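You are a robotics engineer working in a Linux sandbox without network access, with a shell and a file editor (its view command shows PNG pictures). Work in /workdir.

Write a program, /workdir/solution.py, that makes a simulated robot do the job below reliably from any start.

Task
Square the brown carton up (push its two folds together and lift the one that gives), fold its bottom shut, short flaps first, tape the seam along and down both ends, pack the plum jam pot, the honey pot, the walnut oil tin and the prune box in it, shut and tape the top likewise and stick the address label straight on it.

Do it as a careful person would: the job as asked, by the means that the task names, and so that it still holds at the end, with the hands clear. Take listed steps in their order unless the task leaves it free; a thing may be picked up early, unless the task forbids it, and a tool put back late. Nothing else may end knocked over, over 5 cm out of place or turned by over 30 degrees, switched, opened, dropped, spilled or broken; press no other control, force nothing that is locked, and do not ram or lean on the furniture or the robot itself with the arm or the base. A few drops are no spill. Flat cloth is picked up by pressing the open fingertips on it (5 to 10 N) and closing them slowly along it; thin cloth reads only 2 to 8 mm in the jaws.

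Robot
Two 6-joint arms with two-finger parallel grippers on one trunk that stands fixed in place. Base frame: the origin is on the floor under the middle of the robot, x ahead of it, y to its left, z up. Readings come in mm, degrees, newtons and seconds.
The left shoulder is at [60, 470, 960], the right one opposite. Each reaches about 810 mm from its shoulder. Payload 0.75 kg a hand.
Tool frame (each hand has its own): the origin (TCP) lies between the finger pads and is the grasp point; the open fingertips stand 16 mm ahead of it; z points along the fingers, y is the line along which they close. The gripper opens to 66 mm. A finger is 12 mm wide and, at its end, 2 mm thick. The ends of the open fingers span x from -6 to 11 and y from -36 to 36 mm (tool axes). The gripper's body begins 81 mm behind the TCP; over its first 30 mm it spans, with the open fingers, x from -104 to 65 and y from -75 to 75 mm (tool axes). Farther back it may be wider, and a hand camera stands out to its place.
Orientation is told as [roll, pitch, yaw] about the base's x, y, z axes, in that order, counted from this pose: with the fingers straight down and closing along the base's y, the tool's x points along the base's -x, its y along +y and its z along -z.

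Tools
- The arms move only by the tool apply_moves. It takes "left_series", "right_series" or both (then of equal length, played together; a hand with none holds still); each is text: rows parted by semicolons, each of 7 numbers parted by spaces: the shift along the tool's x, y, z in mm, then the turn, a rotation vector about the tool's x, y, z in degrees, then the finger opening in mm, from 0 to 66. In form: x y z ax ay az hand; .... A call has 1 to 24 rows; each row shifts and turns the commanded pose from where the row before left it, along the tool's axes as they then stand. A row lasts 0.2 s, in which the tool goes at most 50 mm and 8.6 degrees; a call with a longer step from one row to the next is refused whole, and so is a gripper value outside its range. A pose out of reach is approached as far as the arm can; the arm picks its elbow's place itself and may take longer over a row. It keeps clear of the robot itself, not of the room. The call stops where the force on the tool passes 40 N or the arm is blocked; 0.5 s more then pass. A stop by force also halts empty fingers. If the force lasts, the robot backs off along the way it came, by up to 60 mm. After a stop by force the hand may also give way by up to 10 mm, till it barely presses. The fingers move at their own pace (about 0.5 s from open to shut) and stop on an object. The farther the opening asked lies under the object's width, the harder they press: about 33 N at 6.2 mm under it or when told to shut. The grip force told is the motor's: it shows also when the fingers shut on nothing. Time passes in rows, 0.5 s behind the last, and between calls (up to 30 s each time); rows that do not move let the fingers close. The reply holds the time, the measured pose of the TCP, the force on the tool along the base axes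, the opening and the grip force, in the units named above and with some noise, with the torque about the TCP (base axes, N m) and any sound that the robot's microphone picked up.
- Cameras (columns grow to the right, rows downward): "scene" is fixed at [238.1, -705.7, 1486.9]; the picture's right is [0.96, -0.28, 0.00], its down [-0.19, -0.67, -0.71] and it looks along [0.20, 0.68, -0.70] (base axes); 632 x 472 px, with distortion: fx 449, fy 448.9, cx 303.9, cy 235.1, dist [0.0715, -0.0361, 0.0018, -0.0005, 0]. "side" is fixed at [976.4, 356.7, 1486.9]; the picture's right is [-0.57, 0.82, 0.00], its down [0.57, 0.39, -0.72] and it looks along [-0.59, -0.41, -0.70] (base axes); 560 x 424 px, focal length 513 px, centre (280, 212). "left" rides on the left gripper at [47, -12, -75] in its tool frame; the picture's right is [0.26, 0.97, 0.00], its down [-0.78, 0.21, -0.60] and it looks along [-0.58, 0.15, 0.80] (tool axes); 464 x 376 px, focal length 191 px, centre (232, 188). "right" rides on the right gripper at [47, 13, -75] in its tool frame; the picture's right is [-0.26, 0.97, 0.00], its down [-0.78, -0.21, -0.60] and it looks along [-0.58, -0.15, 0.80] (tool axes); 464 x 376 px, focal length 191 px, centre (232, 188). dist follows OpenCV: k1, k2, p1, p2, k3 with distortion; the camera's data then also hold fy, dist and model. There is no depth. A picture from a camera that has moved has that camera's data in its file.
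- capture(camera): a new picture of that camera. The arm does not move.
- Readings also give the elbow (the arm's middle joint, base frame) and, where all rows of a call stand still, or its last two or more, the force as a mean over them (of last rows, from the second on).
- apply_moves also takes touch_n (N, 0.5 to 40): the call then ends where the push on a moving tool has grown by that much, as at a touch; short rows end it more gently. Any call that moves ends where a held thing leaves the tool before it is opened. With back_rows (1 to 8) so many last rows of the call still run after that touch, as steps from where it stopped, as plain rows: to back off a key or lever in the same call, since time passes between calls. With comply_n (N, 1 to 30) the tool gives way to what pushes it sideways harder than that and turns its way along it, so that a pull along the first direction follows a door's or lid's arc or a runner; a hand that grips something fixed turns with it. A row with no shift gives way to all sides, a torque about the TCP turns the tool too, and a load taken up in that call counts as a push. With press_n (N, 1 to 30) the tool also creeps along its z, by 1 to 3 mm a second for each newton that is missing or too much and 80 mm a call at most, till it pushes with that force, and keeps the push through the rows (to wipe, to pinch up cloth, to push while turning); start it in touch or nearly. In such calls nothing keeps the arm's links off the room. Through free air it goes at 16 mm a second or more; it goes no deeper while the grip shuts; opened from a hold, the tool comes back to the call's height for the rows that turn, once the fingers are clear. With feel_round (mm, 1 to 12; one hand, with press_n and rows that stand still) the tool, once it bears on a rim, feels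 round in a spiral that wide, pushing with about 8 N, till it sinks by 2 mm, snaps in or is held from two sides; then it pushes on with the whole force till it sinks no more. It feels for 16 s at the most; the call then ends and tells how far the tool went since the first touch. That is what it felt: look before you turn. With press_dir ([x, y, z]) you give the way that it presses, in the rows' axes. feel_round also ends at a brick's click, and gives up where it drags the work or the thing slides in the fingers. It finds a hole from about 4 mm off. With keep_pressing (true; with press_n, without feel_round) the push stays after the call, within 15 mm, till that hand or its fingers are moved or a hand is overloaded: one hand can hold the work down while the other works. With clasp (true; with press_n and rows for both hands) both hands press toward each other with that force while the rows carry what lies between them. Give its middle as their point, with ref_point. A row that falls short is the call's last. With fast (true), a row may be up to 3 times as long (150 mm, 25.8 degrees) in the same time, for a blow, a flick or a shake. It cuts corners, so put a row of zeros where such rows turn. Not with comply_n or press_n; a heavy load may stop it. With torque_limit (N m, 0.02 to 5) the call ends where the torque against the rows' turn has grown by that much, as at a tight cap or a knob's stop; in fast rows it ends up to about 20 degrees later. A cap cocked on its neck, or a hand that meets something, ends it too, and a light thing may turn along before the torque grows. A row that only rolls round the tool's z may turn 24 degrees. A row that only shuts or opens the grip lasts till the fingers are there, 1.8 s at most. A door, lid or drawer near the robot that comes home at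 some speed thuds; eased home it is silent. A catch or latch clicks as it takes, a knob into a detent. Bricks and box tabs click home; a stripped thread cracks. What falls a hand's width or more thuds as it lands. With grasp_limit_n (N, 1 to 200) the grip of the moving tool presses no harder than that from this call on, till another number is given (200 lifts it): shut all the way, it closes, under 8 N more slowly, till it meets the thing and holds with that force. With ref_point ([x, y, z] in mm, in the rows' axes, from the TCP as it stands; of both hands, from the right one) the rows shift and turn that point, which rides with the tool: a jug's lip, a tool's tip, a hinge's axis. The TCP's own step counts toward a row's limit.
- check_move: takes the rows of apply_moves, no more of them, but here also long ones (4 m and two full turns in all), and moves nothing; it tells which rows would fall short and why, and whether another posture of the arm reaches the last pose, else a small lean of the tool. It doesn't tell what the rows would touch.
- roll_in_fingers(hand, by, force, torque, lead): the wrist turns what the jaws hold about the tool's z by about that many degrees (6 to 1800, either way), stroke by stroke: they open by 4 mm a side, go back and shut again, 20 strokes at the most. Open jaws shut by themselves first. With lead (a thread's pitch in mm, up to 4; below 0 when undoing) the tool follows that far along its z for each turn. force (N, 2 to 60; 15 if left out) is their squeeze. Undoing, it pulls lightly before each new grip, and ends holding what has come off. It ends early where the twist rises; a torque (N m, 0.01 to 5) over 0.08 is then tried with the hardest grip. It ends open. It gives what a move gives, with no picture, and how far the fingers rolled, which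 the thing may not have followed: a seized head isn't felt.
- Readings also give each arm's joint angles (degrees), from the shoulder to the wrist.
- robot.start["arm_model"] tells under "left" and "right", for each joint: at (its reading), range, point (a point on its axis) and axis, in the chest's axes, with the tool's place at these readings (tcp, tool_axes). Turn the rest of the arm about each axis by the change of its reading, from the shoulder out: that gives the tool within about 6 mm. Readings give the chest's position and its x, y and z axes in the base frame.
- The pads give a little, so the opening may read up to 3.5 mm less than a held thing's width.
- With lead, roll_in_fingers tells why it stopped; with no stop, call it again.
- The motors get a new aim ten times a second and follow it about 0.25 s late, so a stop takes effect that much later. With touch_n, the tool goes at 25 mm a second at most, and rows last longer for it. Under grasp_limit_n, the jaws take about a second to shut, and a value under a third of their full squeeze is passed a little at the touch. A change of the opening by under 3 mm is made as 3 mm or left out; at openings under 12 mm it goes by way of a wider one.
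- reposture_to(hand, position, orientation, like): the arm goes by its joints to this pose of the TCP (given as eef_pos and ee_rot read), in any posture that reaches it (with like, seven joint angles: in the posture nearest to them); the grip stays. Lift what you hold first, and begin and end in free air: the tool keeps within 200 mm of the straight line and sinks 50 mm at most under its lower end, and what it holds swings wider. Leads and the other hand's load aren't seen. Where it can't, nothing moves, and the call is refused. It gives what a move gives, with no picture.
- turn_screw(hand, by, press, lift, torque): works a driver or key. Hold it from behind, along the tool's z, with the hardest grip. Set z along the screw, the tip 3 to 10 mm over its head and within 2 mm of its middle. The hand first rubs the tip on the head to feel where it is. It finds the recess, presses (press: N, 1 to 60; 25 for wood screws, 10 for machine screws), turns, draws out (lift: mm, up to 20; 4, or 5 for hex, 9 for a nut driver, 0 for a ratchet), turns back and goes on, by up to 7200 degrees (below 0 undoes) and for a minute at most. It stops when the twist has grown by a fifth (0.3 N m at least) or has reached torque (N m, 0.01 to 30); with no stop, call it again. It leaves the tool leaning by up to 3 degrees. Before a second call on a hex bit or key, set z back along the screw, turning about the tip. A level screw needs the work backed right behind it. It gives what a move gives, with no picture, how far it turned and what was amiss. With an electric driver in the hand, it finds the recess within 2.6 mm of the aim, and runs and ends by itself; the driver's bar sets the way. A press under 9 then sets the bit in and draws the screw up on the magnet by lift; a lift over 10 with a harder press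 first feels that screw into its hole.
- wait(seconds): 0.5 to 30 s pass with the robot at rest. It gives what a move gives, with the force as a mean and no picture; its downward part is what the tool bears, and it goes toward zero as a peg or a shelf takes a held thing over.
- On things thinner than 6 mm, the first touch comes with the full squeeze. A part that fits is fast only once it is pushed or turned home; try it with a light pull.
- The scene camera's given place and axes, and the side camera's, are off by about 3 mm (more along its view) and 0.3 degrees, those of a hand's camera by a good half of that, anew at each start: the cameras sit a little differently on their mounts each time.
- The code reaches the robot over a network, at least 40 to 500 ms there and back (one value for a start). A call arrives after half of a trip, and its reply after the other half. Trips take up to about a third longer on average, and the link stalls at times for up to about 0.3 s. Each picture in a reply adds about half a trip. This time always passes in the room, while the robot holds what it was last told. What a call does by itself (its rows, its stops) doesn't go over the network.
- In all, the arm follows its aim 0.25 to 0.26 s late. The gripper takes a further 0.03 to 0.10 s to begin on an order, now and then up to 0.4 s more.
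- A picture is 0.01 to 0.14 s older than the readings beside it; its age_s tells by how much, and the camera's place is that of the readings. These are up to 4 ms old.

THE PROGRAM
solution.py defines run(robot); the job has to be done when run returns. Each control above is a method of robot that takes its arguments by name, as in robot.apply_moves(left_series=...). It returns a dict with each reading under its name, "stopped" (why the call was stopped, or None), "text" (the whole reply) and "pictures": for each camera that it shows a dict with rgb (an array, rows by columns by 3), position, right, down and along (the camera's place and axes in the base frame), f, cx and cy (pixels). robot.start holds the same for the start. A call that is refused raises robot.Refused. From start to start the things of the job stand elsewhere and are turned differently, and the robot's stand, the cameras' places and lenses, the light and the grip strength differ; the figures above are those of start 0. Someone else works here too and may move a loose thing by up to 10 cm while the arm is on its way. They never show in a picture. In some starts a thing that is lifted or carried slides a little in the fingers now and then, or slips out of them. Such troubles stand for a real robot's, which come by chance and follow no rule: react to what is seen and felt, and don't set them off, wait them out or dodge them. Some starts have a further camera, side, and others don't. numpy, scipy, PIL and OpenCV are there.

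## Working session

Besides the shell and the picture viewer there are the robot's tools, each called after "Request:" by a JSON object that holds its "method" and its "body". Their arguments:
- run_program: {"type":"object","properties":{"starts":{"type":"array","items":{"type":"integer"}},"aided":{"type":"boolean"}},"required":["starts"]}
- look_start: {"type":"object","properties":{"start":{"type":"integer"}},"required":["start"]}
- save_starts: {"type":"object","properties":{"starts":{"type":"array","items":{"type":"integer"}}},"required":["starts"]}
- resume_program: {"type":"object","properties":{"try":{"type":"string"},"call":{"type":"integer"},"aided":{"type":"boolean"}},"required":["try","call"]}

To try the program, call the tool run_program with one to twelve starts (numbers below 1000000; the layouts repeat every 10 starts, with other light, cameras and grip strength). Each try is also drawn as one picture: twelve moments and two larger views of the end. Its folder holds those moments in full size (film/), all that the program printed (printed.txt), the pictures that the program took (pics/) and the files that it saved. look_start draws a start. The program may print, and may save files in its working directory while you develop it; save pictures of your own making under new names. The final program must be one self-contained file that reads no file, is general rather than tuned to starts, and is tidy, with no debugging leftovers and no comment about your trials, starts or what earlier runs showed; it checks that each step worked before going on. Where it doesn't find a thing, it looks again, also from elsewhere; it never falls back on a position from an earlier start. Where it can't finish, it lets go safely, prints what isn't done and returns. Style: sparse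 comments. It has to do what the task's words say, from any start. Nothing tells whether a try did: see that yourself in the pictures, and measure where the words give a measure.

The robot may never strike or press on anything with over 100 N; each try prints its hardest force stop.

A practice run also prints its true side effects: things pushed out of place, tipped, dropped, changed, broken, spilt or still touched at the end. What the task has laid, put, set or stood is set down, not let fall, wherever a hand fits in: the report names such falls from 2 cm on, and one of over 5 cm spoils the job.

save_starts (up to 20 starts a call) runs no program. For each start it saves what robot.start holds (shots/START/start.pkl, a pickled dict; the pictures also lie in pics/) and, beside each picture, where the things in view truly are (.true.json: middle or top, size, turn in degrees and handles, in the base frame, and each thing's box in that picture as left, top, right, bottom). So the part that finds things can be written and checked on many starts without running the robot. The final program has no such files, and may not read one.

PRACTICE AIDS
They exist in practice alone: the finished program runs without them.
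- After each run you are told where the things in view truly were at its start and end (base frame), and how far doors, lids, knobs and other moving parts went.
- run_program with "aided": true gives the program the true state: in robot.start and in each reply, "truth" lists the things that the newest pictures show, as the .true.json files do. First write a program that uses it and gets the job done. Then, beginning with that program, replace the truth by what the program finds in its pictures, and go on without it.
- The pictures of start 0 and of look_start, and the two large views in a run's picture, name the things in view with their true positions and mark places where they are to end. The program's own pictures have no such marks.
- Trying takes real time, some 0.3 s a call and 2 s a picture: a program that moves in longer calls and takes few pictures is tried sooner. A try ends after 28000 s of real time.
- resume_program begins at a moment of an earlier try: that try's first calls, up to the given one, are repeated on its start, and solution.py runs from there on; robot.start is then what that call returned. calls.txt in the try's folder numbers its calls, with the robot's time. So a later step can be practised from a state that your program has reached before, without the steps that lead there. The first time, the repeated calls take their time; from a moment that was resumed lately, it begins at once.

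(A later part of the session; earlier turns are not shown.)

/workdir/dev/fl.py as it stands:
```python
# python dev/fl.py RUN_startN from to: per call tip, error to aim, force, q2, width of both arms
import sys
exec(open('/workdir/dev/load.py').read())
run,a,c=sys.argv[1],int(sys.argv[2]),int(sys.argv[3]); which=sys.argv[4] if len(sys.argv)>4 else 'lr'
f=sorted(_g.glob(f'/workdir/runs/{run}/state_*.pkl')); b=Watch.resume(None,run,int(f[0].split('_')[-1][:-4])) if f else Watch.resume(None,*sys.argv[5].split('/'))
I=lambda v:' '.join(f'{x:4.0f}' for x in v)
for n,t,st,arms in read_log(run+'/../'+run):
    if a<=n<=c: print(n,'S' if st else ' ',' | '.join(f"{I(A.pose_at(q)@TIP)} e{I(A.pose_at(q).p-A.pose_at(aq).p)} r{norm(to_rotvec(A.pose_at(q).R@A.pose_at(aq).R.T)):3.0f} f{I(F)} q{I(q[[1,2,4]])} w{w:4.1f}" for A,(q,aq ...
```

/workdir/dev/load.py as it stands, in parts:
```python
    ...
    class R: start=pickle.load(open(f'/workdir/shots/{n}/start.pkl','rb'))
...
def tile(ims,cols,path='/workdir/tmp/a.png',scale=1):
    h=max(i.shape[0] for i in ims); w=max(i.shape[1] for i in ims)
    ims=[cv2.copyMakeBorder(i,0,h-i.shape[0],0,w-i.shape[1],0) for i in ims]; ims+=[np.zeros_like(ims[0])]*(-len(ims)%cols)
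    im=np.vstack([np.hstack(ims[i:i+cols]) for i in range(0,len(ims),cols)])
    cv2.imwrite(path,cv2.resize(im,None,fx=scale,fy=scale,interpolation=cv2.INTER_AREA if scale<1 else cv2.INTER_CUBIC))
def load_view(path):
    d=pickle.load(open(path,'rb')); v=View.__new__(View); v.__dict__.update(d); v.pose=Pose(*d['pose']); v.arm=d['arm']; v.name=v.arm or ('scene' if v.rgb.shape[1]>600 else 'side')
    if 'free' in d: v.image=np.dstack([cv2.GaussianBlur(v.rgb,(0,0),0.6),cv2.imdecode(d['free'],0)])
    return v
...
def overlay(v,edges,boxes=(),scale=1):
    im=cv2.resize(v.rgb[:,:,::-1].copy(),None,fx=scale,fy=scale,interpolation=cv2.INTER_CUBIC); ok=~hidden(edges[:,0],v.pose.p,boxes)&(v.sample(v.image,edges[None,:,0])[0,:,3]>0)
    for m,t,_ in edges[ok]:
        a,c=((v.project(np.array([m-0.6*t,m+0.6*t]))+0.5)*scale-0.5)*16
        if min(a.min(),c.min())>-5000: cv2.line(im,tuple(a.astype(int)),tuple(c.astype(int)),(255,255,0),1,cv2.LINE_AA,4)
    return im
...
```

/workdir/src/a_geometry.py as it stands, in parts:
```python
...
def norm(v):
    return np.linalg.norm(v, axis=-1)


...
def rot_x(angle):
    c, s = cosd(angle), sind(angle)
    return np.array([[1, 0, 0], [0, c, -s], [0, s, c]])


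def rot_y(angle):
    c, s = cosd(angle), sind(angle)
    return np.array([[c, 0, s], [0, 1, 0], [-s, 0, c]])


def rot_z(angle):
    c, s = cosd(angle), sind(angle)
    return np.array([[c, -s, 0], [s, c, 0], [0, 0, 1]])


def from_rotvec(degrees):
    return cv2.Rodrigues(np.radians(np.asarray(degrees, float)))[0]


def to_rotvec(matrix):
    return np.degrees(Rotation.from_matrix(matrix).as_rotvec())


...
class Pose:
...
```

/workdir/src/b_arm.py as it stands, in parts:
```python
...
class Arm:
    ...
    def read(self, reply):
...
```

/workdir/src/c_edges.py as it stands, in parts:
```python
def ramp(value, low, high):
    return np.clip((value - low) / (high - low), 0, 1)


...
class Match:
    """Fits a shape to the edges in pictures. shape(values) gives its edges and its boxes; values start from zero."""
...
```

View /workdir/tmp/a.png

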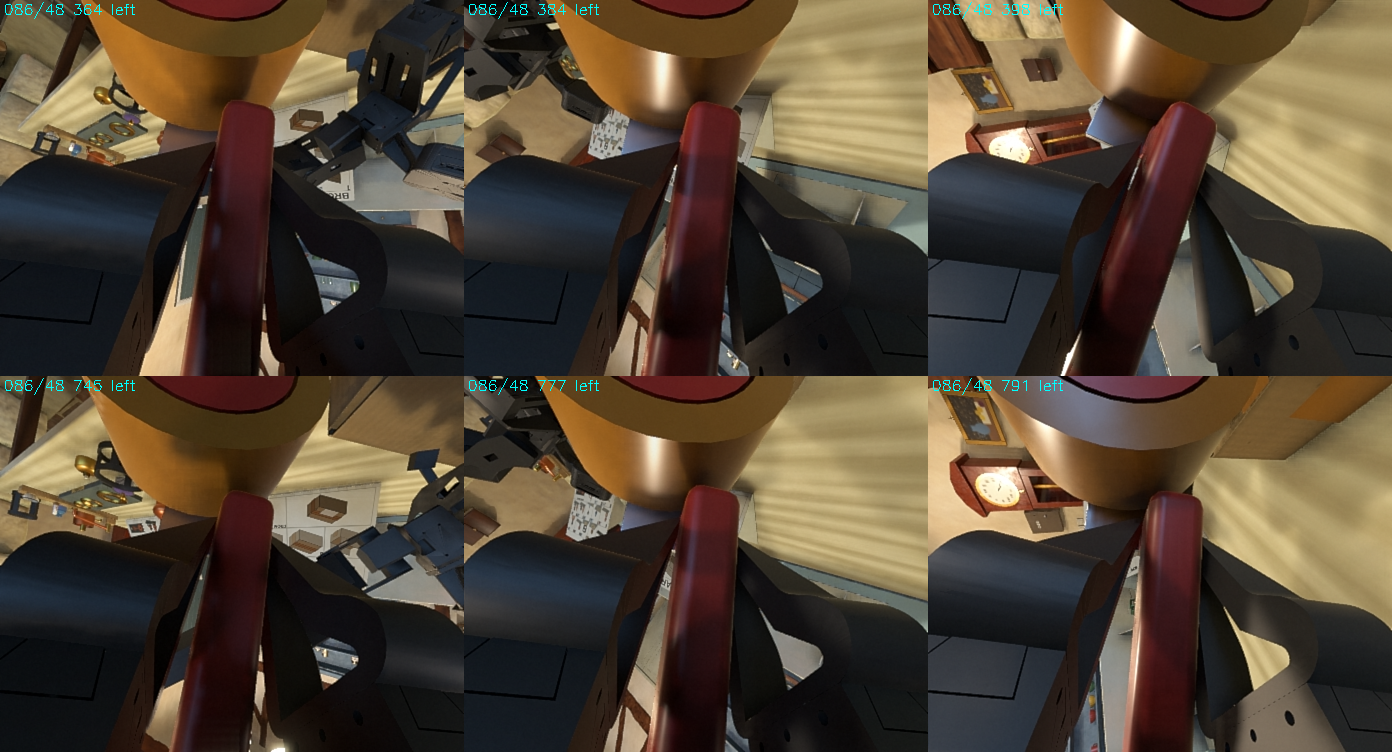

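```bash
cd /workdir && cat > tmp/hs.py <<'E'
# test set of check_hold pictures
exec(open('/workdir/dev/load.py').read())
import re
S=[]
for f in sorted(_g.glob('/workdir/runs/*/dev.txt')):
    run=f.split('/')[-2]; last=USUAL_HOLD
    for l in open(f):
        m=re.match(r'H(\d+) (\S+) \[(.*?)\] g(\S+) w(\S+) roller\[(.*?)\] TRUE \[(.*?)\] \[(.*?)\] roller\[(.*?)\]',l)
        if not m: continue
        A=lambda s:np.array(s.split(),float)
        n=int(m[1]); p=f'/workdir/runs/{run}/v{n:04d}.pkl'
        if not os.path.exists(p): continue
        S.append(dict(run=run,n=n,where=m[2],fit=(A(m[3]),float(m[4])),w=float(m[5]),true=(A(m[7]),A(m[8])),path=p))
        print(run,n,m[2],'fit',A(m[3]),m[4],'true',A(m[7]),A(m[8]),'w',m[5],'d',A(m[6])-A(m[9]))
pickle.dump(S,open('/workdir/tmp/hs.pkl','wb'))
E
python tmp/hs.py | cut -c1-170; grep -h "^H" runs/079_start3/dev.txt | head -3
```

```text
079_start0 348 run_tape:51 fit [180.2  32.5   0. ] -40.7 true [179.9  33.8  -2. ] [  5.6 -41.8  -2.1] w 21.8 d [-0.7  9.2 -0.3]
079_start0 364 run_tape:56 fit [181.1  32.3   0.5] -40.9 true [182.1  33.6   0.1] [ -4.5 -40.6   2.3] w 21.8 d [ 0.7 -3.4  1.3]
079_start0 372 run_tape:59 fit [180.4  32.2   1.7] -42.5 true [181.8  33.2  -1.3] [ -0.5 -40.8   0.5] w 21.8 d [ 0.6 -2.8  1.4]
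079_start0 384 run_tape:67 fit [183.2  32.4  -0.8] -39.9 true [183.4  32.3  -1.6] [ -1.2 -40.7  -1.8] w 21.8 d [-4.3  2.8  5.2]
079_start0 387 return_gun:73 fit [183.   32.2  -0.5] -40.1 true [183.2  33.4  -1.7] [ -0.6 -40.6  -2.5] w 21.8 d [-7.  3.  6.]
079_start1 344 run_tape:51 fit [182.5  32.9   2.6] -48.8 true [181.   34.4   3.1] [ -4.1 -49.9   1.6] w 21.8 d [-1.8  0.2 -1.8]
079_start1 359 run_tape:56 fit [183.6  32.5   4.2] -50.1 true [183.3  34.4   3. ] [  0.  -50.8   0.6] w 21.8 d [0.  3.4 0. ]
079_start1 367 run_tape:59 fit [185.6  32.    2. ] -49.3 true [184.4  34.3   3. ] [  0.9 -50.7   0.6] w 21.8 d [ 0.2  4.  -0.7]
079_start1 379 run_tape:67 fit [187.   32.2   1.4] -48.1 true [184.7  34.1   2.5] [ -0.5 -50.5  -2.1] w 22.0 d [-7.2  7.   5.7]
079_start1 382 return_gun:73 fit [187.1  32.7   1.2] -48.9 true [184.5  34.2   2.5] [ -0.3 -50.5  -2.4] w 22.0 d [-8.9  3.8  4. ]
079_start3 346 run_tape:51 fit [179.9  32.7  -1.7] -42.6 true [178.1  33.8  -2.4] [ -0.8 -42.3   0.9] w 21.8 d [ 0.6 -0.7 -1.4]
079_start3 362 run_tape:56 fit [181.   32.8  -0.8] -43.2 true [180.6  34.6  -2.1] [ -3.9 -42.4   2.4] w 21.8 d [ 0.5 -3.8  0.2]
079_start3 370 run_tape:59 fit [181.1  32.   -1.4] -42.7 true [182.2  34.4  -3.7] [  0.9 -42.6   0.4] w 21.8 d [0.6 2.2 1.4]
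079_start3 382 run_tape:67 fit [182.5  32.7  -2.2] -43.3 true [182.9  33.4  -4.9] [ -0.9 -42.9  -1.8] w 21.8 d [-4.   1.4  5.5]
079_start3 385 return_gun:73 fit [182.3  32.6  -1.4] -43.6 true [182.4  33.5  -4.3] [ -0.7 -43.   -1.4] w 21.8 d [-4.4  0.9  3.8]
079_start3 705 run_tape:51 fit [181.3  33.6  -0.2] -40.7 true [179.4  34.4   0. ] [ -8.  -40.2   3.9] w 21.8 d [ 2.4 -6.7 -1.3]
079_start3 721 run_tape:56 fit [181.8  32.8   1.1] -41.4 true [181.2  34.3  -0.8] [ -1.  -42.1   1.3] w 21.8 d [ 1.   3.3 -0.1]
079_start3 729 run_tape:59 fit [182.   32.5  -0. ] -42.2 true [181.8  34.4  -2.2] [  1.3 -41.9   0.3] w 21.8 d [0.6 1.7 0. ]
079_start3 741 run_tape:67 fit [182.4  32.2  -0.1] -42.5 true [183.9  33.3  -2.8] [ -1.5 -42.1  -1.5] w 21.8 d [-3.4  0.8  6.4]
079_start3 744 return_gun:73 fit [183.   32.4   0.2] -42.6 true [182.6  33.8  -2.2] [ -1.2 -42.3  -2.2] w 21.8 d [-7.5  1.1  5.8]
079_start4 343 run_tape:51 fit [183.4  32.1   1.7] -43.0 true [182.7  34.7   1.1] [  0.4 -44.   -0.1] w 21.7 d [-2.1  3.9 -0.9]
079_start4 359 run_tape:56 fit [184.1  32.2   2.5] -44.3 true [183.6  34.9   1.5] [  2.2 -44.9   0.5] w 21.7 d [1.6 4.  0.1]
079_start4 367 run_tape:59 fit [185.2  32.4   1.2] -43.1 true [184.1  34.4   1.8] [  0.9 -44.6   1. ] w 21.7 d [ 1.6  4.5 -1.1]
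079_start4 379 run_tape:67 fit [185.6  32.7   1.6] -43.3 true [183.5  33.4   1.2] [ -0.2 -44.3  -1. ] w 21.7 d [-4.3  3.4  2.1]
079_start4 382 return_gun:73 fit [185.2  32.6   1.8] -43.4 true [183.3  33.    2.1] [ -0.1 -44.1  -1.1] w 21.7 d [-4.3  2.1  1.1]
079_start4 703 run_tape:51 fit [188.1  32.9  -1.7] -39.5 true [186.5  35.2  -3.3] [  1.1 -40.6  -0.4] w 21.7 d [-1.8  5.9 -1.6]
079_start4 719 run_tape:56 fit [187.6  33.2   1.1] -40.6 true [189.   34.8  -2.1] [ -2.  -40.    2.6] w 21.7 d [ 3.9 -0.5  2.5]
079_start4 727 run_tape:59 fit [188.2  32.5  -0.7] -39.2 true [189.1  34.3  -2.6] [  0.7 -40.2   0.7] w 21.7 d [1.4 5.5 0.9]
079_start4 739 run_tape:67 fit [189.4  32.6  -0.9] -40.6 true [189.   32.5  -3. ] [ -0.2 -40.2  -2.6] w 22.0 d [-5.7  1.   6. ]
079_start4 742 return_gun:73 fit [189.2  32.9   0. ] -42.1 true [188.6  33.5  -2.3] [ -1.6 -40.7  -2.8] w 22.0 d [-8.9 -2.7  6.5]
079_start5 345 run_tape:51 fit [186.4  33.7   1.9] -33.0 true [186.5  33.   -0.5] [  2.6 -34.7  -1.3] w 21.6 d [-0.7  9.7  1.1]
079_start5 360 run_tape:56 fit [187.1  32.8   2.5] -36.1 true [187.   32.9   0.6] [ -1.5 -34.6   1.3] w 21.6 d [ 2.3 -4.1  0.5]
079_start5 368 run_tape:59 fit [187.3  32.3   1.3] -34.4 true [188.   33.4   0.5] [ -0.5 -34.2   1.1] w 21.6 d [ 2.  -0.6  0.4]
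079_start5 380 run_tape:67 fit [189.2  32.9   0.7] -34.2 true [188.6  32.8   1.3] [ -0.4 -33.8  -1.1] w 21.9 d [-2.8 -1.9  2.6]
079_start5 383 return_gun:73 fit [188.9  32.8   1. ] -34.4 true [188.   33.    1.1] [ -0.4 -34.1  -1.9] w 21.9 d [-5.6 -1.   3.5]
079_start6 349 run_tape:51 fit [183.6  33.    3.8] -40.2 true [183.6  34.5   4.2] [ -4.  -40.6   1.5] w 21.8 d [-1.1 -1.4 -0.1]
079_start6 364 run_tape:56 fit [184.2  31.6   4.2] -41.0 true [184.3  33.1   4.7] [ -1.1 -41.1   2. ] w 21.8 d [ 3.3 -1.   1. ]
079_start6 372 run_tape:59 fit [184.3  32.7   4. ] -39.4 true [184.2  34.8   3.4] [  0.1 -40.7   1. ] w 21.8 d [1.1 4.8 0.2]
079_start6 384 run_tape:67 fit [185.8  32.4   3.5] -39.8 true [184.4  34.1   3.8] [ -0.6 -40.6  -1.7] w 22.1 d [-5.8  1.8  5.2]
079_start6 387 return_gun:73 fit [185.4  32.2   4.2] -40.6 true [184.   35.4   3.8] [ -0.2 -41.   -1.2] w 22.1 d [-6.3  1.8  3.9]
079_start6 704 run_tape:51 fit [182.1  32.9   0.9] -38.6 true [182.8  33.4  -0.1] [ -0.3 -39.4   0.1] w 21.8 d [-0.7  3.2  0.7]
079_start6 720 run_tape:56 fit [183.   32.    1.5] -39.8 true [184.   33.8   1. ] [ -1.6 -39.9   1.5] w 21.8 d [ 0.9 -0.1  1.4]
079_start6 728 run_tape:59 fit [183.6  32.3   0.9] -38.6 true [183.6  34.6   0.3] [  0.4 -39.8   1.1] w 21.8 d [1.6 4.5 0. ]
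079_start7 353 run_tape:51 fit [180.3  32.9   1.1] -32.0 true [180.6  32.6  -0.3] [ -3.8 -33.    1.5] w 21.7 d [1.3 2.4 1. ]
079_start7 368 run_tape:56 fit [180.3  32.4   2.6] -34.1 true [181.8  32.8  -1. ] [ -1.4 -32.8   1.7] w 21.7 d [ 3.5 -1.2  2.3]
079_start7 376 run_tape:59 fit [182.2  32.    0.8] -32.5 true [181.8  32.8  -1.8] [  0.6 -33.4   0.5] w 21.7 d [ 1.1  5.5 -0.5]
079_start7 388 run_tape:67 fit [183.1  32.4   0.2] -33.7 true [183.9  33.8  -1.7] [ -0.4 -33.2  -1.8] w 21.8 d [-3.9  0.3  6.1]
079_start7 391 return_gun:73 fit [182.4  32.1   0.9] -34.8 true [183.6  32.8  -2.3] [ -0.7 -33.3  -1.7] w 21.8 d [-4.1 -2.   5.1]
079_start9 352 run_tape:51 fit [181.8  32.5  -1.4] -40.6 true [182.8  31.7  -1.9] [  1.6 -41.4  -1.2] w 21.8 d [-0.7  4.1  0.6]
079_start9 367 run_tape:56 fit [181.8  32.5  -0.1] -43.0 true [183.2  31.6  -1.8] [  3.1 -42.5  -0.2] w 21.8 d [4.1 1.6 1.9]
079_start9 375 run_tape:59 fit [182.3  32.6  -1. ] -41.8 true [183.3  33.1  -1.3] [  0.2 -42.4   0.6] w 21.8 d [1.8 1.9 0.6]
079_start9 387 run_tape:67 fit [184.4  33.   -1.9] -42.3 true [184.7  32.4  -1.3] [ -0.6 -42.2  -1.2] w 21.8 d [-2.1 -0.9  2.7]
079_start9 390 return_gun:73 fit [184.4  33.1  -1.8] -42.5 true [184.3  33.2  -0.6] [ -0.4 -42.1  -1.4] w 21.8 d [-3.8 -2.3  3. ]
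079_start9 710 run_tape:51 fit [182.4  33.1  -3.9] -42.0 true [182.7  31.5  -3.9] [ -2.6 -41.    1.3] w 21.8 d [ 2.3 -4.5  0.8]
079_start9 725 run_tape:56 fit [181.3  32.1  -0.7] -44.2 true [183.7  32.5  -3.3] [ -0.6 -42.3   1.4] w 21.8 d [ 2.6 -4.1  3.2]
079_start9 733 run_tape:59 fit [182.2  32.6  -2. ] -43.8 true [183.1  32.8  -4. ] [  0.8 -42.2   0.4] w 21.8 d [ 2.2 -2.7  0.5]
079_start9 745 run_tape:67 fit [184.3  33.1  -3.6] -43.1 true [184.3  33.2  -4.1] [ -0.4 -42.8  -2.3] w 21.9 d [-4.9 -0.6  5.5]
079_start9 748 return_gun:73 fit [184.7  32.7  -4.4] -42.5 true [183.5  32.7  -3.2] [ -0.6 -42.9  -2.2] w 21.9 d [-6.5  0.2  3.8]
086_start48 353 tape_near_end:83 fit [187.   32.5   1.9] -52.2 true [183.5  32.8   2.8] [  0.3 -53.4  -0.4] w 21.8 d [-0.7  2.5 -4.2]
086_start48 364 tape_near_end:88 fit [189.8  32.9   3.6] -50.7 true [186.8  33.5   5.6] [ -0.7 -51.6   3.6] w 22.4 d [ 9.1 -0.1 -0.6]
086_start48 370 tape_near_end:91 fit [190.3  31.5   3.3] -49.7 true [187.4  32.8   5.2] [  1.6 -51.   -0.2] w 21.8 d [ 0.2  3.4 -2.4]
086_start48 384 tape_far_end:98 fit [189.7  32.6   3.8] -47.7 true [186.8  32.5   5.1] [  1.6 -49.3   1.3] w 21.8 d [ 4.8  4.5 -3.9]
086_start48 398 tape_far_end:104 fit [182.3  31.6   5.4] -18.8 true [189.7  32.9   5.3] [  3.  -44.2 -11.8] w 24.8 d [ 5.1 82.2 42.4]
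086_start48 401 return_gun:115 fit [183.2  32.5   2.9] -16.6 true [189.1  32.5   4.7] [  2.9 -43.9 -11.3] w 24.8 d [-35.   87.5  12.1]
086_start48 745 tape_near_end:83 fit [184.3  33.6   2.7] -52.5 true [181.7  32.4   2.8] [  6.7 -54.1  -3.1] w 21.6 d [ 2.4  8.5 -4.1]
086_start48 757 tape_near_end:88 fit [186.   30.5   3.9] -51.2 true [183.9  33.5   5.8] [ -2.8 -51.7   3.3] w 21.8 d [ 3.  -2.6 -0.9]
086_start48 763 tape_near_end:91 fit [186.4  31.3   3.3] -50.7 true [184.   32.4   5.4] [  0.5 -51.5   0.4] w 21.8 d [ 0.7  0.7 -2.1]
086_start48 777 tape_far_end:98 fit [192.4  33.7  -3.3] -42.7 true [184.5  32.9   4.3] [  2.9 -50.2   2.7] w 22.0 d [ 9.3 18.7 -9.2]
086_start48 791 tape_far_end:104 fit [188.2  34.   -0.9] -34.9 true [184.   34.1   4.7] [  3.2 -44.3   5.9] w 23.2 d [  7.4  27.  -17.3]
086_start48 794 return_gun:115 fit [184.9  32.    4.4] -40.5 true [183.3  33.1   4.3] [  1.  -40.3  -2.7] w 22.4 d [-7.6  0.2  4.3]
086_start48 846 tape_near_end:83 fit [182.8  33.6   1.9] -54.2 true [180.4  33.3   3.1] [ -5.8 -52.8   3.2] w 21.6 d [ 1.6 -9.3 -0.1]
086_start48 848 return_gun:115 fit [183.8  33.5   2. ] -53.2 true [180.9  32.6   1.4] [  3.8 -54.6  -1.7] w 21.6 d [ 2.   6.7 -4.2]
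H346 run_tape:51 [179.9  32.7  -1.7] g-42.6 w21.8 roller[-148.5   -9.3  -47.4] TRUE [178.1  33.8  -2.4] [ -0.8 -42.3   0.9] roller[-149.1   -8.6  -46. ]
H362 run_tape:56 [181.   32.8  -0.8] g-43.2 w21.8 roller[-70.4   0.7  14.8] TRUE [180.6  34.6  -2.1] [ -3.9 -42.4   2.4] roller[-70.9   4.5  14.6]
H370 run_tape:59 [181.1  32.   -1.4] g-42.7 w21.8 roller[85.7 -1.4 16. ] TRUE [182.2  34.4  -3.7] [  0.9 -42.6   0.4] roller[85.1 -3.6 14.6]
```

```bash
cd /workdir && python dev/fl.py 086_start48 352 400 l | cut -c1-120; cat > tmp/ho.py <<'E'
import sys
exec(open('/workdir/dev/load.py').read())
S=pickle.load(open('/workdir/tmp/hs.pkl','rb')); ims=[]
for a in sys.argv[1:]:
    run,n=a.split('/'); s=next(s for s in S if s['run']==run and s['n']==int(n)); v=load_view(s['path']); tool=Pose(*v.tools[0][:2])
    H=Pose(s['true'][0],from_rotvec(s['true'][1])@rot_z(180)); e,b=THINGS['tape gun'].at(tool@H.inv)
    im=overlay(v,e,b,1.5); m=cv2.resize(v.image[...,3],None,fx=1.5,fy=1.5)<128; im[m]=im[m]//2+(60,0,0); ims.append(im)
tile(ims,2)
E
python tmp/ho.py 086_start48/777 086_start48/398 079_start3/370 079_start7/376
```

```text
352    251 -108 1044 e   2    2    0 r  1 f  -0    0    0 q  26   67   56 w21.8
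354    256  -99 1039 e   1    1   -2 r  1 f  -4   21  -11 q  30   55   69 w21.8
355    261  -92 1037 e  -2   -0   -6 r  1 f   4  -25    1 q  29   58   68 w21.8
356    265  -89 1041 e  -3   -1   -5 r  2 f   1  -25   -2 q  28   58   68 w21.8
357    275  -83 1041 e   5    3   -5 r  3 f   0  -22   -4 q  28   58   68 w23.2
358    272  -77 1046 e  -6   -2   -2 r  3 f  -2  -29    0 q  26   62   66 w23.2
359    277  -76 1060 e  -3   -0    1 r  2 f -10   11  -12 q  26   59   68 w24.0
360    279  -74 1070 e  -3   -1    2 r  2 f  -9    6  -12 q  26   57   70 w24.4
361    280  -73 1080 e  -2    0    1 r  2 f -10   14  -14 q  26   55   72 w24.8
362    281  -74 1091 e  -1   -0    3 r  2 f -10   14  -12 q  27   51   74 w24.8
363    273  -84 1096 e   3    2    1 r  2 f  -6   20  -13 q  29   47   76 w22.4
365    283  -80 1107 e   7    1   -2 r  2 f   7  -27    5 q  27   48   74 w21.8
366    289  -67 1112 e   7    1   -5 r  2 f   7  -26    6 q  24   52   72 w21.8
367    296  -56 1106 e   4    1   -8 r  2 f   6  -23    6 q  21   58   68 w21.8
368    302  -50 1105 e   5    4   -2 r  2 f   6  -17   11 q  20   60   67 w21.8
369    311  -41 1105 e   4    4   -1 r  2 f   4  -18   11 q  18   62   66 w21.8
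371    312  -40 1105 e   5    5   -1 r  2 f   4  -13    8 q  18   62   66 w21.8
372    336  -15 1106 e   5    4   -1 r  2 f   5  -13   10 q  14   69   60 w21.8
373    355    4 1107 e   5    4    0 r  2 f   6  -13   10 q  12   72   59 w21.8
374    372   26 1107 e   4    5   -1 r  3 f   6  -13    8 q  10   74   58 w21.8
375    405   60 1108 e   6    7   -0 r  2 f   7   -8    7 q   8   78   55 w21.8
376    439   98 1107 e   3    7    1 r  1 f  -2   -0    8 q   7   80   55 w21.8
377    472  128 1102 e   5    5   -1 r  1 f  -9    3    3 q  10   78   59 w21.8
378    471  128 1103 e   5    5   -1 r  1 f  -9    3    1 q  10   78   59 w21.8
379    472  129 1102 e   5    5   -2 r  1 f  -7    2    3 q  10   78   59 w21.8
385    472  129 1102 e   5    5   -1 r  1 f  -5    2    3 q  10   78   59 w21.8
386    472  129 1102 e   5    5   -1 r  1 f  -6    2    3 q  10   78   59 w21.8
387    472  129 1102 e   5    5   -1 r  1 f  -6    2    4 q  10   78   59 w21.8
388    492  149 1094 e   4    5   -3 r  1 f  -2   -0    7 q  11   80   60 w22.0
389    512  169 1085 e   4    5   -2 r  1 f -11    1    0 q  15   78   64 w22.2
390    538  204 1070 e   3   10   -8 r  1 f -15    1   -7 q  21   76   71 w21.8
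391    557  217 1053 e   1    4   -5 r  1 f -16    1   -6 q  28   72   76 w21.8
392    564  224 1034 e   2    3   -3 r  2 f  -0    1    0 q  31   73   78 w21.8
393    564  224 1034 e  -0   -0    2 r  2 f   6    2    2 q  31   73   78 w22.0
394    556  215 1025 e  -4   -6   -2 r  3 f  17    2   -7 q  31   75   78 w24.4
395    551  216 1015 e   2    4   -2 r  3 f  24    4   -6 q  30   78   76 w24.4
396    551  215 1005 e   0    4   -2 r  3 f   3    7   -1 q  31   80   75 w24.8
397    552  213  995 e   1    4   -1 r  3 f   6    8    1 q  32   80   75 w24.8
399    588  243 1108 e   0    2   -7 r  3 f   4    0  -12 q  14   92   50 w24.8
400    588  243 1111 e   0    2   -3 r  3 f   3   -0  -10 q  14   91   50 w24.8
```

View /workdir/tmp/a.png

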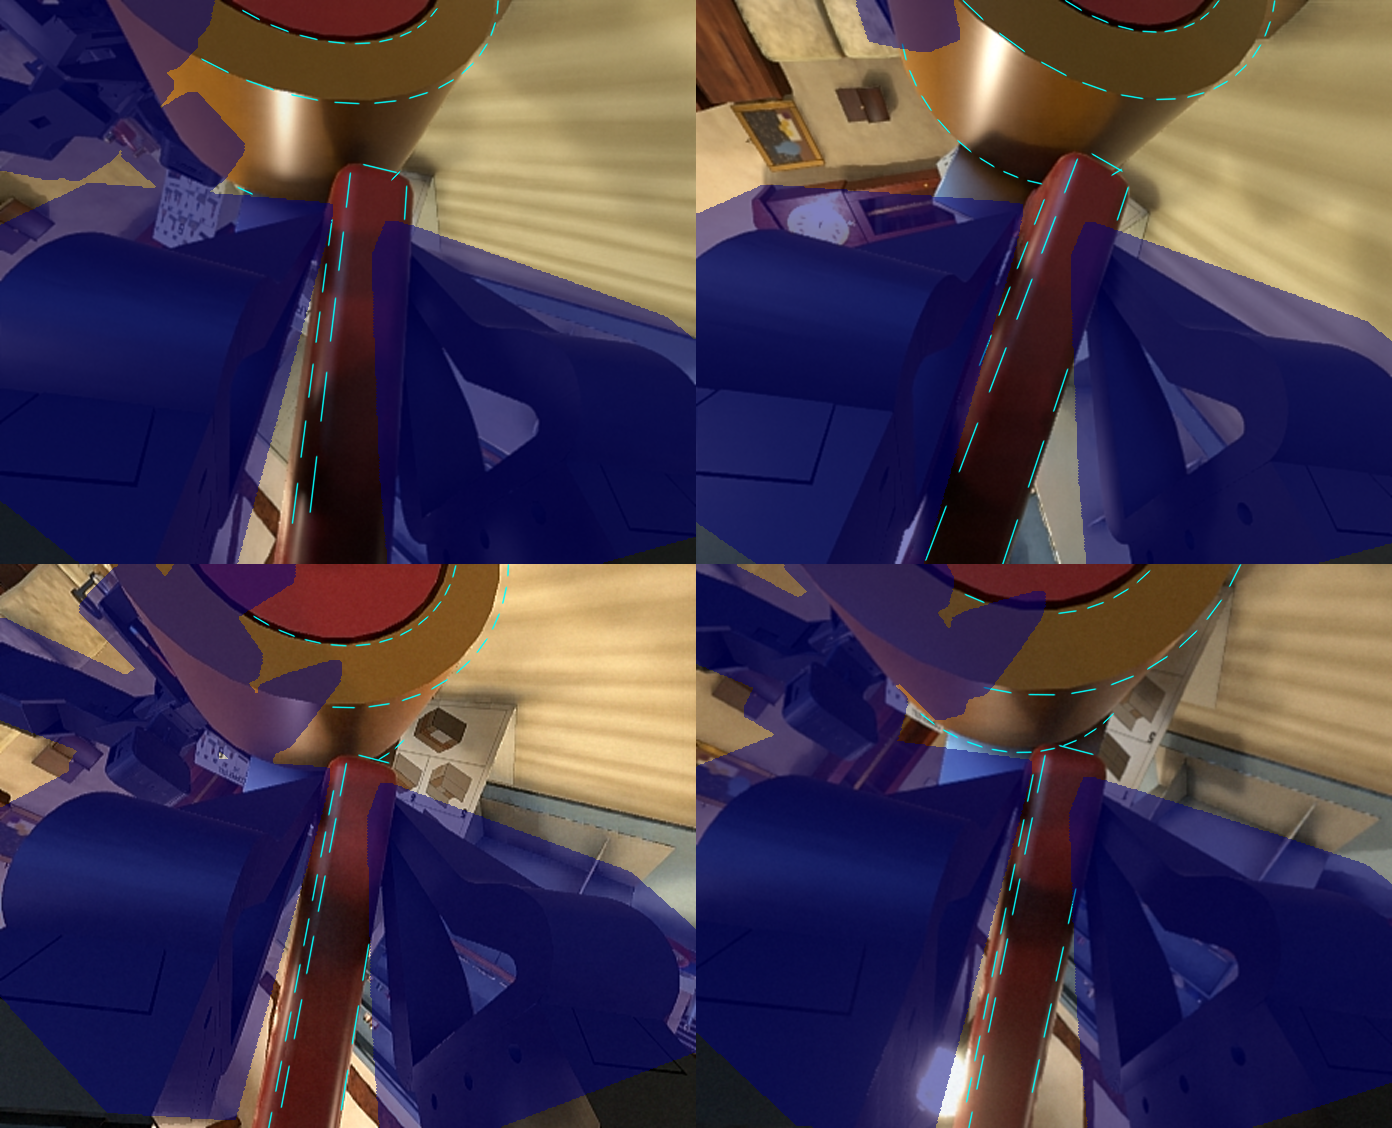

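```bash
cd /workdir && python dev/fl.py 086_start48 744 794 l | cut -c1-120; echo; python dev/fl.py 086_start48 844 853 lr | cut -c1-220; grep -A1 -E "^L(3[0-9][0-9]|7[0-9][0-9]|8[0-9][0-9])" runs/086_start48/dev.txt | grep -v "^--" | paste - - | cut -c1-200
```

```text
744    273 -132  968 e   1   -0   -2 r  1 f   0    0    0 q  36   65   52 w21.6
746    277 -123  962 e   0   -0   -3 r  1 f  -4   18   -6 q  39   54   63 w21.6
747    277 -123  964 e   0    0   -2 r  1 f  -3   18   -8 q  39   54   63 w21.6
748    283 -112  960 e  -2    1   -7 r  2 f   6  -26   -3 q  37   59   61 w21.6
749    288 -110  962 e  -1    1   -8 r  2 f   3  -27   -6 q  37   59   61 w21.8
750    299 -102  965 e   8    5   -7 r  2 f   4  -29   -4 q  36   60   61 w23.4
751    297  -93  971 e  -2   -0   -3 r  3 f   0  -30   -3 q  33   64   58 w24.0
752    299  -94  982 e  -2    0   -0 r  2 f  -7    0  -10 q  33   62   60 w24.0
753    300  -94  994 e  -2    0    1 r  2 f  -7    2  -10 q  33   60   62 w24.0
754    301  -94 1003 e  -1    0    0 r  2 f  -6   -3  -12 q  33   58   64 w24.0
755    301  -95 1014 e  -1   -0    2 r  3 f  -3   -8   -8 q  33   56   65 w24.0
756    294 -105 1021 e   4    2    2 r  2 f  -5   21  -10 q  35   51   68 w21.8
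758    304  -97 1029 e   7    2   -2 r  2 f   7  -26    1 q  32   55   65 w21.8
759    310  -85 1033 e   6    2   -5 r  2 f   8  -26    0 q  29   59   62 w21.8
760    316  -73 1028 e   3    2   -8 r  2 f   7  -22    2 q  26   65   58 w21.8
761    321  -68 1028 e   3    3   -1 r  2 f   3  -12    4 q  25   67   57 w21.8
762    332  -58 1028 e   4    4   -1 r  2 f   5  -16    7 q  24   68   56 w21.8
764    332  -58 1028 e   4    4   -0 r  2 f   4  -14    6 q  24   69   56 w21.8
765    354  -32 1029 e   5    5   -1 r  2 f   5  -13    7 q  19   76   50 w21.8
766    370  -11 1030 e   5    5    0 r  2 f   6  -13    6 q  17   79   48 w21.8
767    387   10 1029 e   5    6   -1 r  2 f   7  -13    8 q  15   82   47 w21.8
768    415   44 1031 e   4    5   -0 r  2 f   7  -11    8 q  12   86   43 w21.8
769    449   87 1030 e   3    6    1 r  1 f   7   -8    6 q  11   89   42 w21.8
770    478  119 1023 e   3    5   -3 r  1 f  -8    2    4 q  13   89   46 w22.0
771    478  119 1024 e   3    5   -2 r  1 f  -8    2    4 q  13   89   46 w22.0
772    478  119 1024 e   3    5   -2 r  1 f  -6    2    4 q  13   89   46 w22.0
778    478  118 1025 e   3    5   -1 r  1 f  -6    2    5 q  13   89   46 w22.0
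779    478  118 1024 e   4    5   -2 r  1 f  -4    1    5 q  13   89   46 w22.0
780    478  118 1024 e   4    5   -2 r  1 f  -4    1    4 q  13   89   46 w22.0
781    495  147 1019 e   3    6   -2 r  1 f  12   -6    4 q  11   98   40 w22.4
782    514  168 1008 e   4    5   -2 r  1 f  -9    2    3 q  14   96   46 w22.4
783    539  203  999 e   5    9   -7 r  1 f -14    2   -3 q  20   93   56 w21.8
784    555  217  981 e   1    3   -5 r  1 f -12    2   -3 q  27   89   64 w21.8
785    560  222  962 e  -1   -1   -4 r  2 f -12    0   -1 q  31   89   67 w21.8
786    548  205  961 e -10  -17   -1 r  5 f  -1   -0    0 q  31   89   68 w21.8
787    527  183  956 e -18  -28   -3 r  8 f  16   -2   -9 q  30   93   66 w21.8
788    527  182  951 e -17  -30    3 r  9 f   2   -1    4 q  31   94   66 w21.8
789    527  184  938 e -16  -28    6 r 11 f   2   -1    5 q  32   94   67 w22.2
790    527  184  927 e -15  -29    8 r 12 f   2    1    8 q  34   95   67 w23.2
792    582  246 1038 e  -0    2   -6 r  3 f   4   -1  -12 q  22   86   60 w22.4
793    582  246 1041 e   0    2   -3 r  2 f   4   -0  -10 q  22   86   60 w22.4

844    233   -1 1182 e  -2   -3   -5 r  1 f   0   -5   -8 q   8   62   78 w21.6 |  442   25  851 e   0   -2   -2 r  0 f  -2   -2   28 q  42   80  -38 w66.0
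845    278 -182  968 e  -0    1   -2 r  1 f  -3   25   -6 q  49   42   59 w21.6 |  442   25  851 e   1   -2   -2 r  0 f  -1   -1   26 q  42   80  -38 w66.0
847    278 -182  969 e  -0    0   -1 r  1 f  -4   23   -6 q  49   42   59 w21.6 |  442   25  851 e   1   -2   -2 r  0 f  -1   -2   27 q  42   80  -38 w66.0
849 S  262 -187  958 e 144  -16 -220 r 32 f  -2   22   -7 q  49   43   57 w21.6 |  442   25  850 e   1   -2   -2 r  0 f  -1   -0    1 q  42   80  -38 w66.0
850    266 -186  959 e   4    1    1 r  0 f  -2   16   -5 q  49   43   57 w21.6 |  443   23  851 e   1   -3   -1 r  1 f  -4   -4   10 q  42   80  -38 w66.0
851 S  261 -190  961 e 143  -18 -216 r 31 f  -0   -3   -0 q  49   43   57 w21.6 |  443   23  850 e   1   -3   -2 r  1 f  -2   -2    1 q  42   80  -38 w66.0
852    262 -189  960 e   1    1   -0 r  0 f  -1    7   -2 q  49   43   57 w21.6 |  441   24  851 e  -0   -3   -2 r  1 f   4    5   18 q  42   81  -38 w66.0
L320 fold_second_flap:130 q0.54 n127 err[0.1, -0.1, 0.5] yaw0.4 tilt0 sh-0.7 {'bt': -8} worst12 BAD	      p[381.6  36.4 866. ] az47.4 up[-0.0, 0.0, -1.0] sh88 fb=90 bt=8 bb=90 lb=90 rb=90
L332 hold_seam:143 q0.54 n133 err[-0.0, 1.1, 0.3] yaw-0.2 tilt0 sh-0.7  worst2 	      p[375.   42.8 866.2] az47.4 up[0.0, -0.0, -1.0] sh87 fb=90 bb=90 lb=90 rb=90
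L383 tape_far_end:97 q0.48 n96 err[0.2, 0.8, 0.2] yaw-0.2 tilt0 sh-0.5 {'ft': -5} worst8 	      p[376.4  41.8 866.3] az47.3 up[0.0, -0.0, -1.0] sh87 ft=5 fb=90 bt=2 bb=90 lb=90 rb=90
L712 fold_second_flap:130 q0.54 n121 err[-0.7, -0.9, 0.2] yaw0.2 tilt0 sh0.1  worst2 	      p[389.   29.5 792.3] az50.2 up[0.0, 0.0, 1.0] sh87 ft=90 fb=90 bt=90 bb=90 lt=90 lb=90 rt=90 rb=90
L724 hold_seam:143 q0.53 n119 err[-0.8, -1.0, 0.3] yaw0.2 tilt0 sh-0.2  worst2 	      p[389.   29.8 792.2] az50.3 up[-0.0, 0.0, 1.0] sh87 ft=90 fb=90 bt=90 bb=90 lt=90 lb=90 rt=90 rb=90
L776 tape_far_end:97 q0.48 n83 err[-0.8, -0.4, 0.3] yaw-0.1 tilt0 sh-1.2  worst3 	      p[389.   30.  792.2] az50.2 up[-0.0, -0.0, 1.0] sh87 ft=90 fb=90 bt=90 bb=90 lt=90 lb=90 rt=90 rb=90
L813 come_to_ends:52 q0.44/0.57 n102 err[-0.3, -1.8, 0.1] yaw-0.0 tilt0 sh-0.4  worst3 	      p[399.4 -23.9 792.4] az48.7 up[-0.0, 0.0, 1.0] sh87 ft=90 fb=90 bt=90 bb=90 lt=90 lb=90 rt=90 rb=90
L820 come_to_ends:52 q0.66 n96 err[-0.6, -0.7, 0.1] yaw0.2 tilt0 sh-0.4  worst2 	      p[399.4 -23.9 792.4] az48.7 up[-0.0, 0.0, 1.0] sh87 ft=90 fb=90 bt=90 bb=90 lt=90 lb=90 rt=90 rb=90
L825 press_seam:137 q0.63 n95 err[-0.9, -0.7, 0.1] yaw0.4 tilt0 sh-0.3  worst2 	      p[399.5 -23.9 792.4] az48.7 up[-0.0, 0.0, 1.0] sh87 ft=90 fb=90 bt=90 bb=90 lt=90 lb=90 rt=90 rb=90
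```

```bash
cd /workdir && grep -n "with_load" src/*.py && cat > tmp/ht.py <<'E'
import sys
exec(open('/workdir/dev/load.py').read())
S=pickle.load(open('/workdir/tmp/hs.pkl','rb'))
GUNT=THINGS['tape gun']
def variant(name):
    hub=vec(104.5,58.7,-25.5)
    return GUNT
def fit(v,tool,last,w,mode):
    pry=np.clip(3.3*(w-21.6),0,14)
    hold=lambda x:Pose(vec(last.p[0],*USUAL_HOLD.p[1:])+x[[2,5,3]],rot_z(x[1])@rot_x(x[4])@rot_y(x[0])@last.R)
    shape=lambda x:GUNT.at(tool@hold(x).inv)
    starts=list(itertools.product((0,12,-12),(0,) if pry<3 else (0,pry,-pry)))
    m=Match([v],shape,mode['spread'],mode.get('colour','any'),slack=0.3).fit(starts)
    return hold(m.values),m
def test(mode,show=False):
    E=[]; last=None
    for s in S:
        v=load_view(s['path']); tool=Pose(*v.tools[0][:2])
        if not mode.get('mask'): v.image[...,3]=255
        first='run_tape:51' in s['where'] or ':83' in s['where']
        if first: last=USUAL_HOLD
        H,m=fit(v,tool,last,s['w'],mode); g=last.R
        T=Pose(s['true'][0],from_rotvec(s['true'][1])@rot_z(180))
        last=Pose(H.p,rot_y(m.values[0])@last.R)
        d=T.R@(H.inv.p-T.inv.p)   # roller error in gun axes
        E.append(d)
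        if show or norm(d)>mode.get('big',9): print('  ',s['run'],s['n'],s['where'],f'q{m.quality:.2f} n{m.support:.0f}',H.p,to_rotvec(H.R@rot_z(180)),'true',*s['true'],'d',d)
    E=np.array(E); print(mode,'mean',E.mean(0),'sd',E.std(0),'max',np.abs(E).max(0))
if __name__=='__main__':
    COLOURS['gun']=lambda light,red,yellow:np.maximum(ramp(red,0.22,0.35),0)
    test(dict(spread=(8,2,4,2,3,1),mask=1))
    test(dict(spread=(8,2,4,2,3,1)))
    test(dict(spread=(8,2,4,2,3,1),colour='gun'))
E
time python tmp/ht.py
```

```text
src/f_sight.py:9:    def view(self, camera, with_load=False):
src/f_sight.py:14:        loads = [each.pose @ each.load for each in self.arms if len(each.load) and not with_load]
src/i_tape.py:34:        match = Match([self.view('left', with_load=True)], shape, (8, 4, 2, 3, 1.5, 1), slack=0.3).fit([(0,), (14,), (-14,)])
   079_start0 348 run_tape:51 q0.71 n36 [180.6  33.   -0.4] [ -0.8 -40.4   0.5] true [179.9  33.8  -2. ] [  5.6 -41.8  -2.1] d [-0.7  2.  -9.9]
   086_start48 745 tape_near_end:83 q0.69 n29 [184.3  33.7   2.6] [  0.9 -52.1   1.3] true [181.7  32.4   2.8] [  6.7 -54.1  -3.1] d [-3.   3.9 -9.8]
   086_start48 777 tape_far_end:98 q0.70 n32 [191.7  33.9  -3.1] [ -2.7 -41.6   2.7] true [184.5  32.9   4.3] [  2.9 -50.2   2.7] d [ -3.9  -7.1 -24.2]
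   086_start48 846 tape_near_end:83 q0.67 n30 [182.8  33.1   1.6] [  0.4 -53.8   1.4] true [180.4  33.3   3.1] [ -5.8 -52.8   3.2] d [-3.   4.   7.5]
{'spread': (8, 2, 4, 2, 3, 1), 'mask': 1} mean [-0.6  1.5 -2.3] sd [1.5 2.2 4.4] max [ 3.9  7.1 24.2]
   079_start0 348 run_tape:51 q0.79 n47 [180.5  32.5  -0.4] [ -0.3 -40.4   0.1] true [179.9  33.8  -2. ] [  5.6 -41.8  -2.1] d [-0.5  1.8 -9.6]
   079_start4 703 run_tape:51 q0.83 n45 [187.3  33.   -0.5] [ -0.3 -38.9   0.2] true [186.5  35.2  -3.3] [  1.1 -40.6  -0.4] d [-0.8  2.7 -9.1]
   079_start5 360 run_tape:56 q0.82 n41 [186.3  33.1   3.8] [  2.4 -31.9   0.2] true [187.   32.9   0.6] [ -1.5 -34.6   1.3] d [ 1.1 -0.7 -9.7]
   086_start48 745 tape_near_end:83 q0.80 n43 [183.9  33.3   3. ] [  0.7 -52.6   1. ] true [181.7  32.4   2.8] [  6.7 -54.1  -3.1] d [-2.5  3.1 -8.9]
   086_start48 848 return_gun:115 q0.84 n46 [183.8  33.3   1.8] [  1.  -52.8   1.4] true [180.9  32.6   1.4] [  3.8 -54.6  -1.7] d [-3.6  4.4 -8. ]
{'spread': (8, 2, 4, 2, 3, 1)} mean [-0.5  2.1 -2.2] sd [1.3 1.5 3.5] max [3.8 5.  9.7]
   079_start0 348 run_tape:51 q0.75 n45 [180.5  32.4  -0.5] [ -0.3 -40.2  -0. ] true [179.9  33.8  -2. ] [  5.6 -41.8  -2.1] d [ -0.5   1.6 -10.2]
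   079_start4 379 run_tape:67 q0.76 n42 [184.   31.9   2.6] [ -1.5 -42.2  -0.4] true [183.5  33.4   1.2] [ -0.2 -44.3  -1. ] d [-0.3  1.7 -9. ]
   079_start5 383 return_gun:73 q0.75 n38 [187.3  32.6   2.9] [ -1.9 -31.9  -0.2] true [188.   33.    1.1] [ -0.4 -34.1  -1.9] d [  0.3   4.3 -10.1]
   079_start7 388 run_tape:67 q0.71 n38 [181.2  31.8   2.9] [ -2.1 -29.1   0.9] true [183.9  33.8  -1.7] [ -0.4 -33.2  -1.8] d [  2.4   9.1 -18.8]
   086_start48 353 tape_near_end:83 q0.69 n37 [185.3  33.2   3.1] [  0.1 -50.8   0.7] true [183.5  32.8   2.8] [  0.3 -53.4  -0.4] d [-1.9  2.5 -9.1]
   086_start48 745 tape_near_end:83 q0.72 n40 [184.1  33.3   2.6] [  1.1 -52.3   1. ] true [181.7  32.4   2.8] [  6.7 -54.1  -3.1] d [-2.8  3.9 -9.2]
   086_start48 848 return_gun:115 q0.74 n42 [183.9  33.1   1.6] [  1.2 -52.8   1.2] true [180.9  32.6   1.4] [  3.8 -54.6  -1.7] d [-3.6  4.2 -7.8]
{'spread': (8, 2, 4, 2, 3, 1), 'colour': 'gun'} mean [-0.4  2.6 -3.3] sd [1.4 1.7 4.1] max [ 3.8  9.1 18.8]
real	0m13.732s
user	0m13.529s
sys	0m0.238s
```

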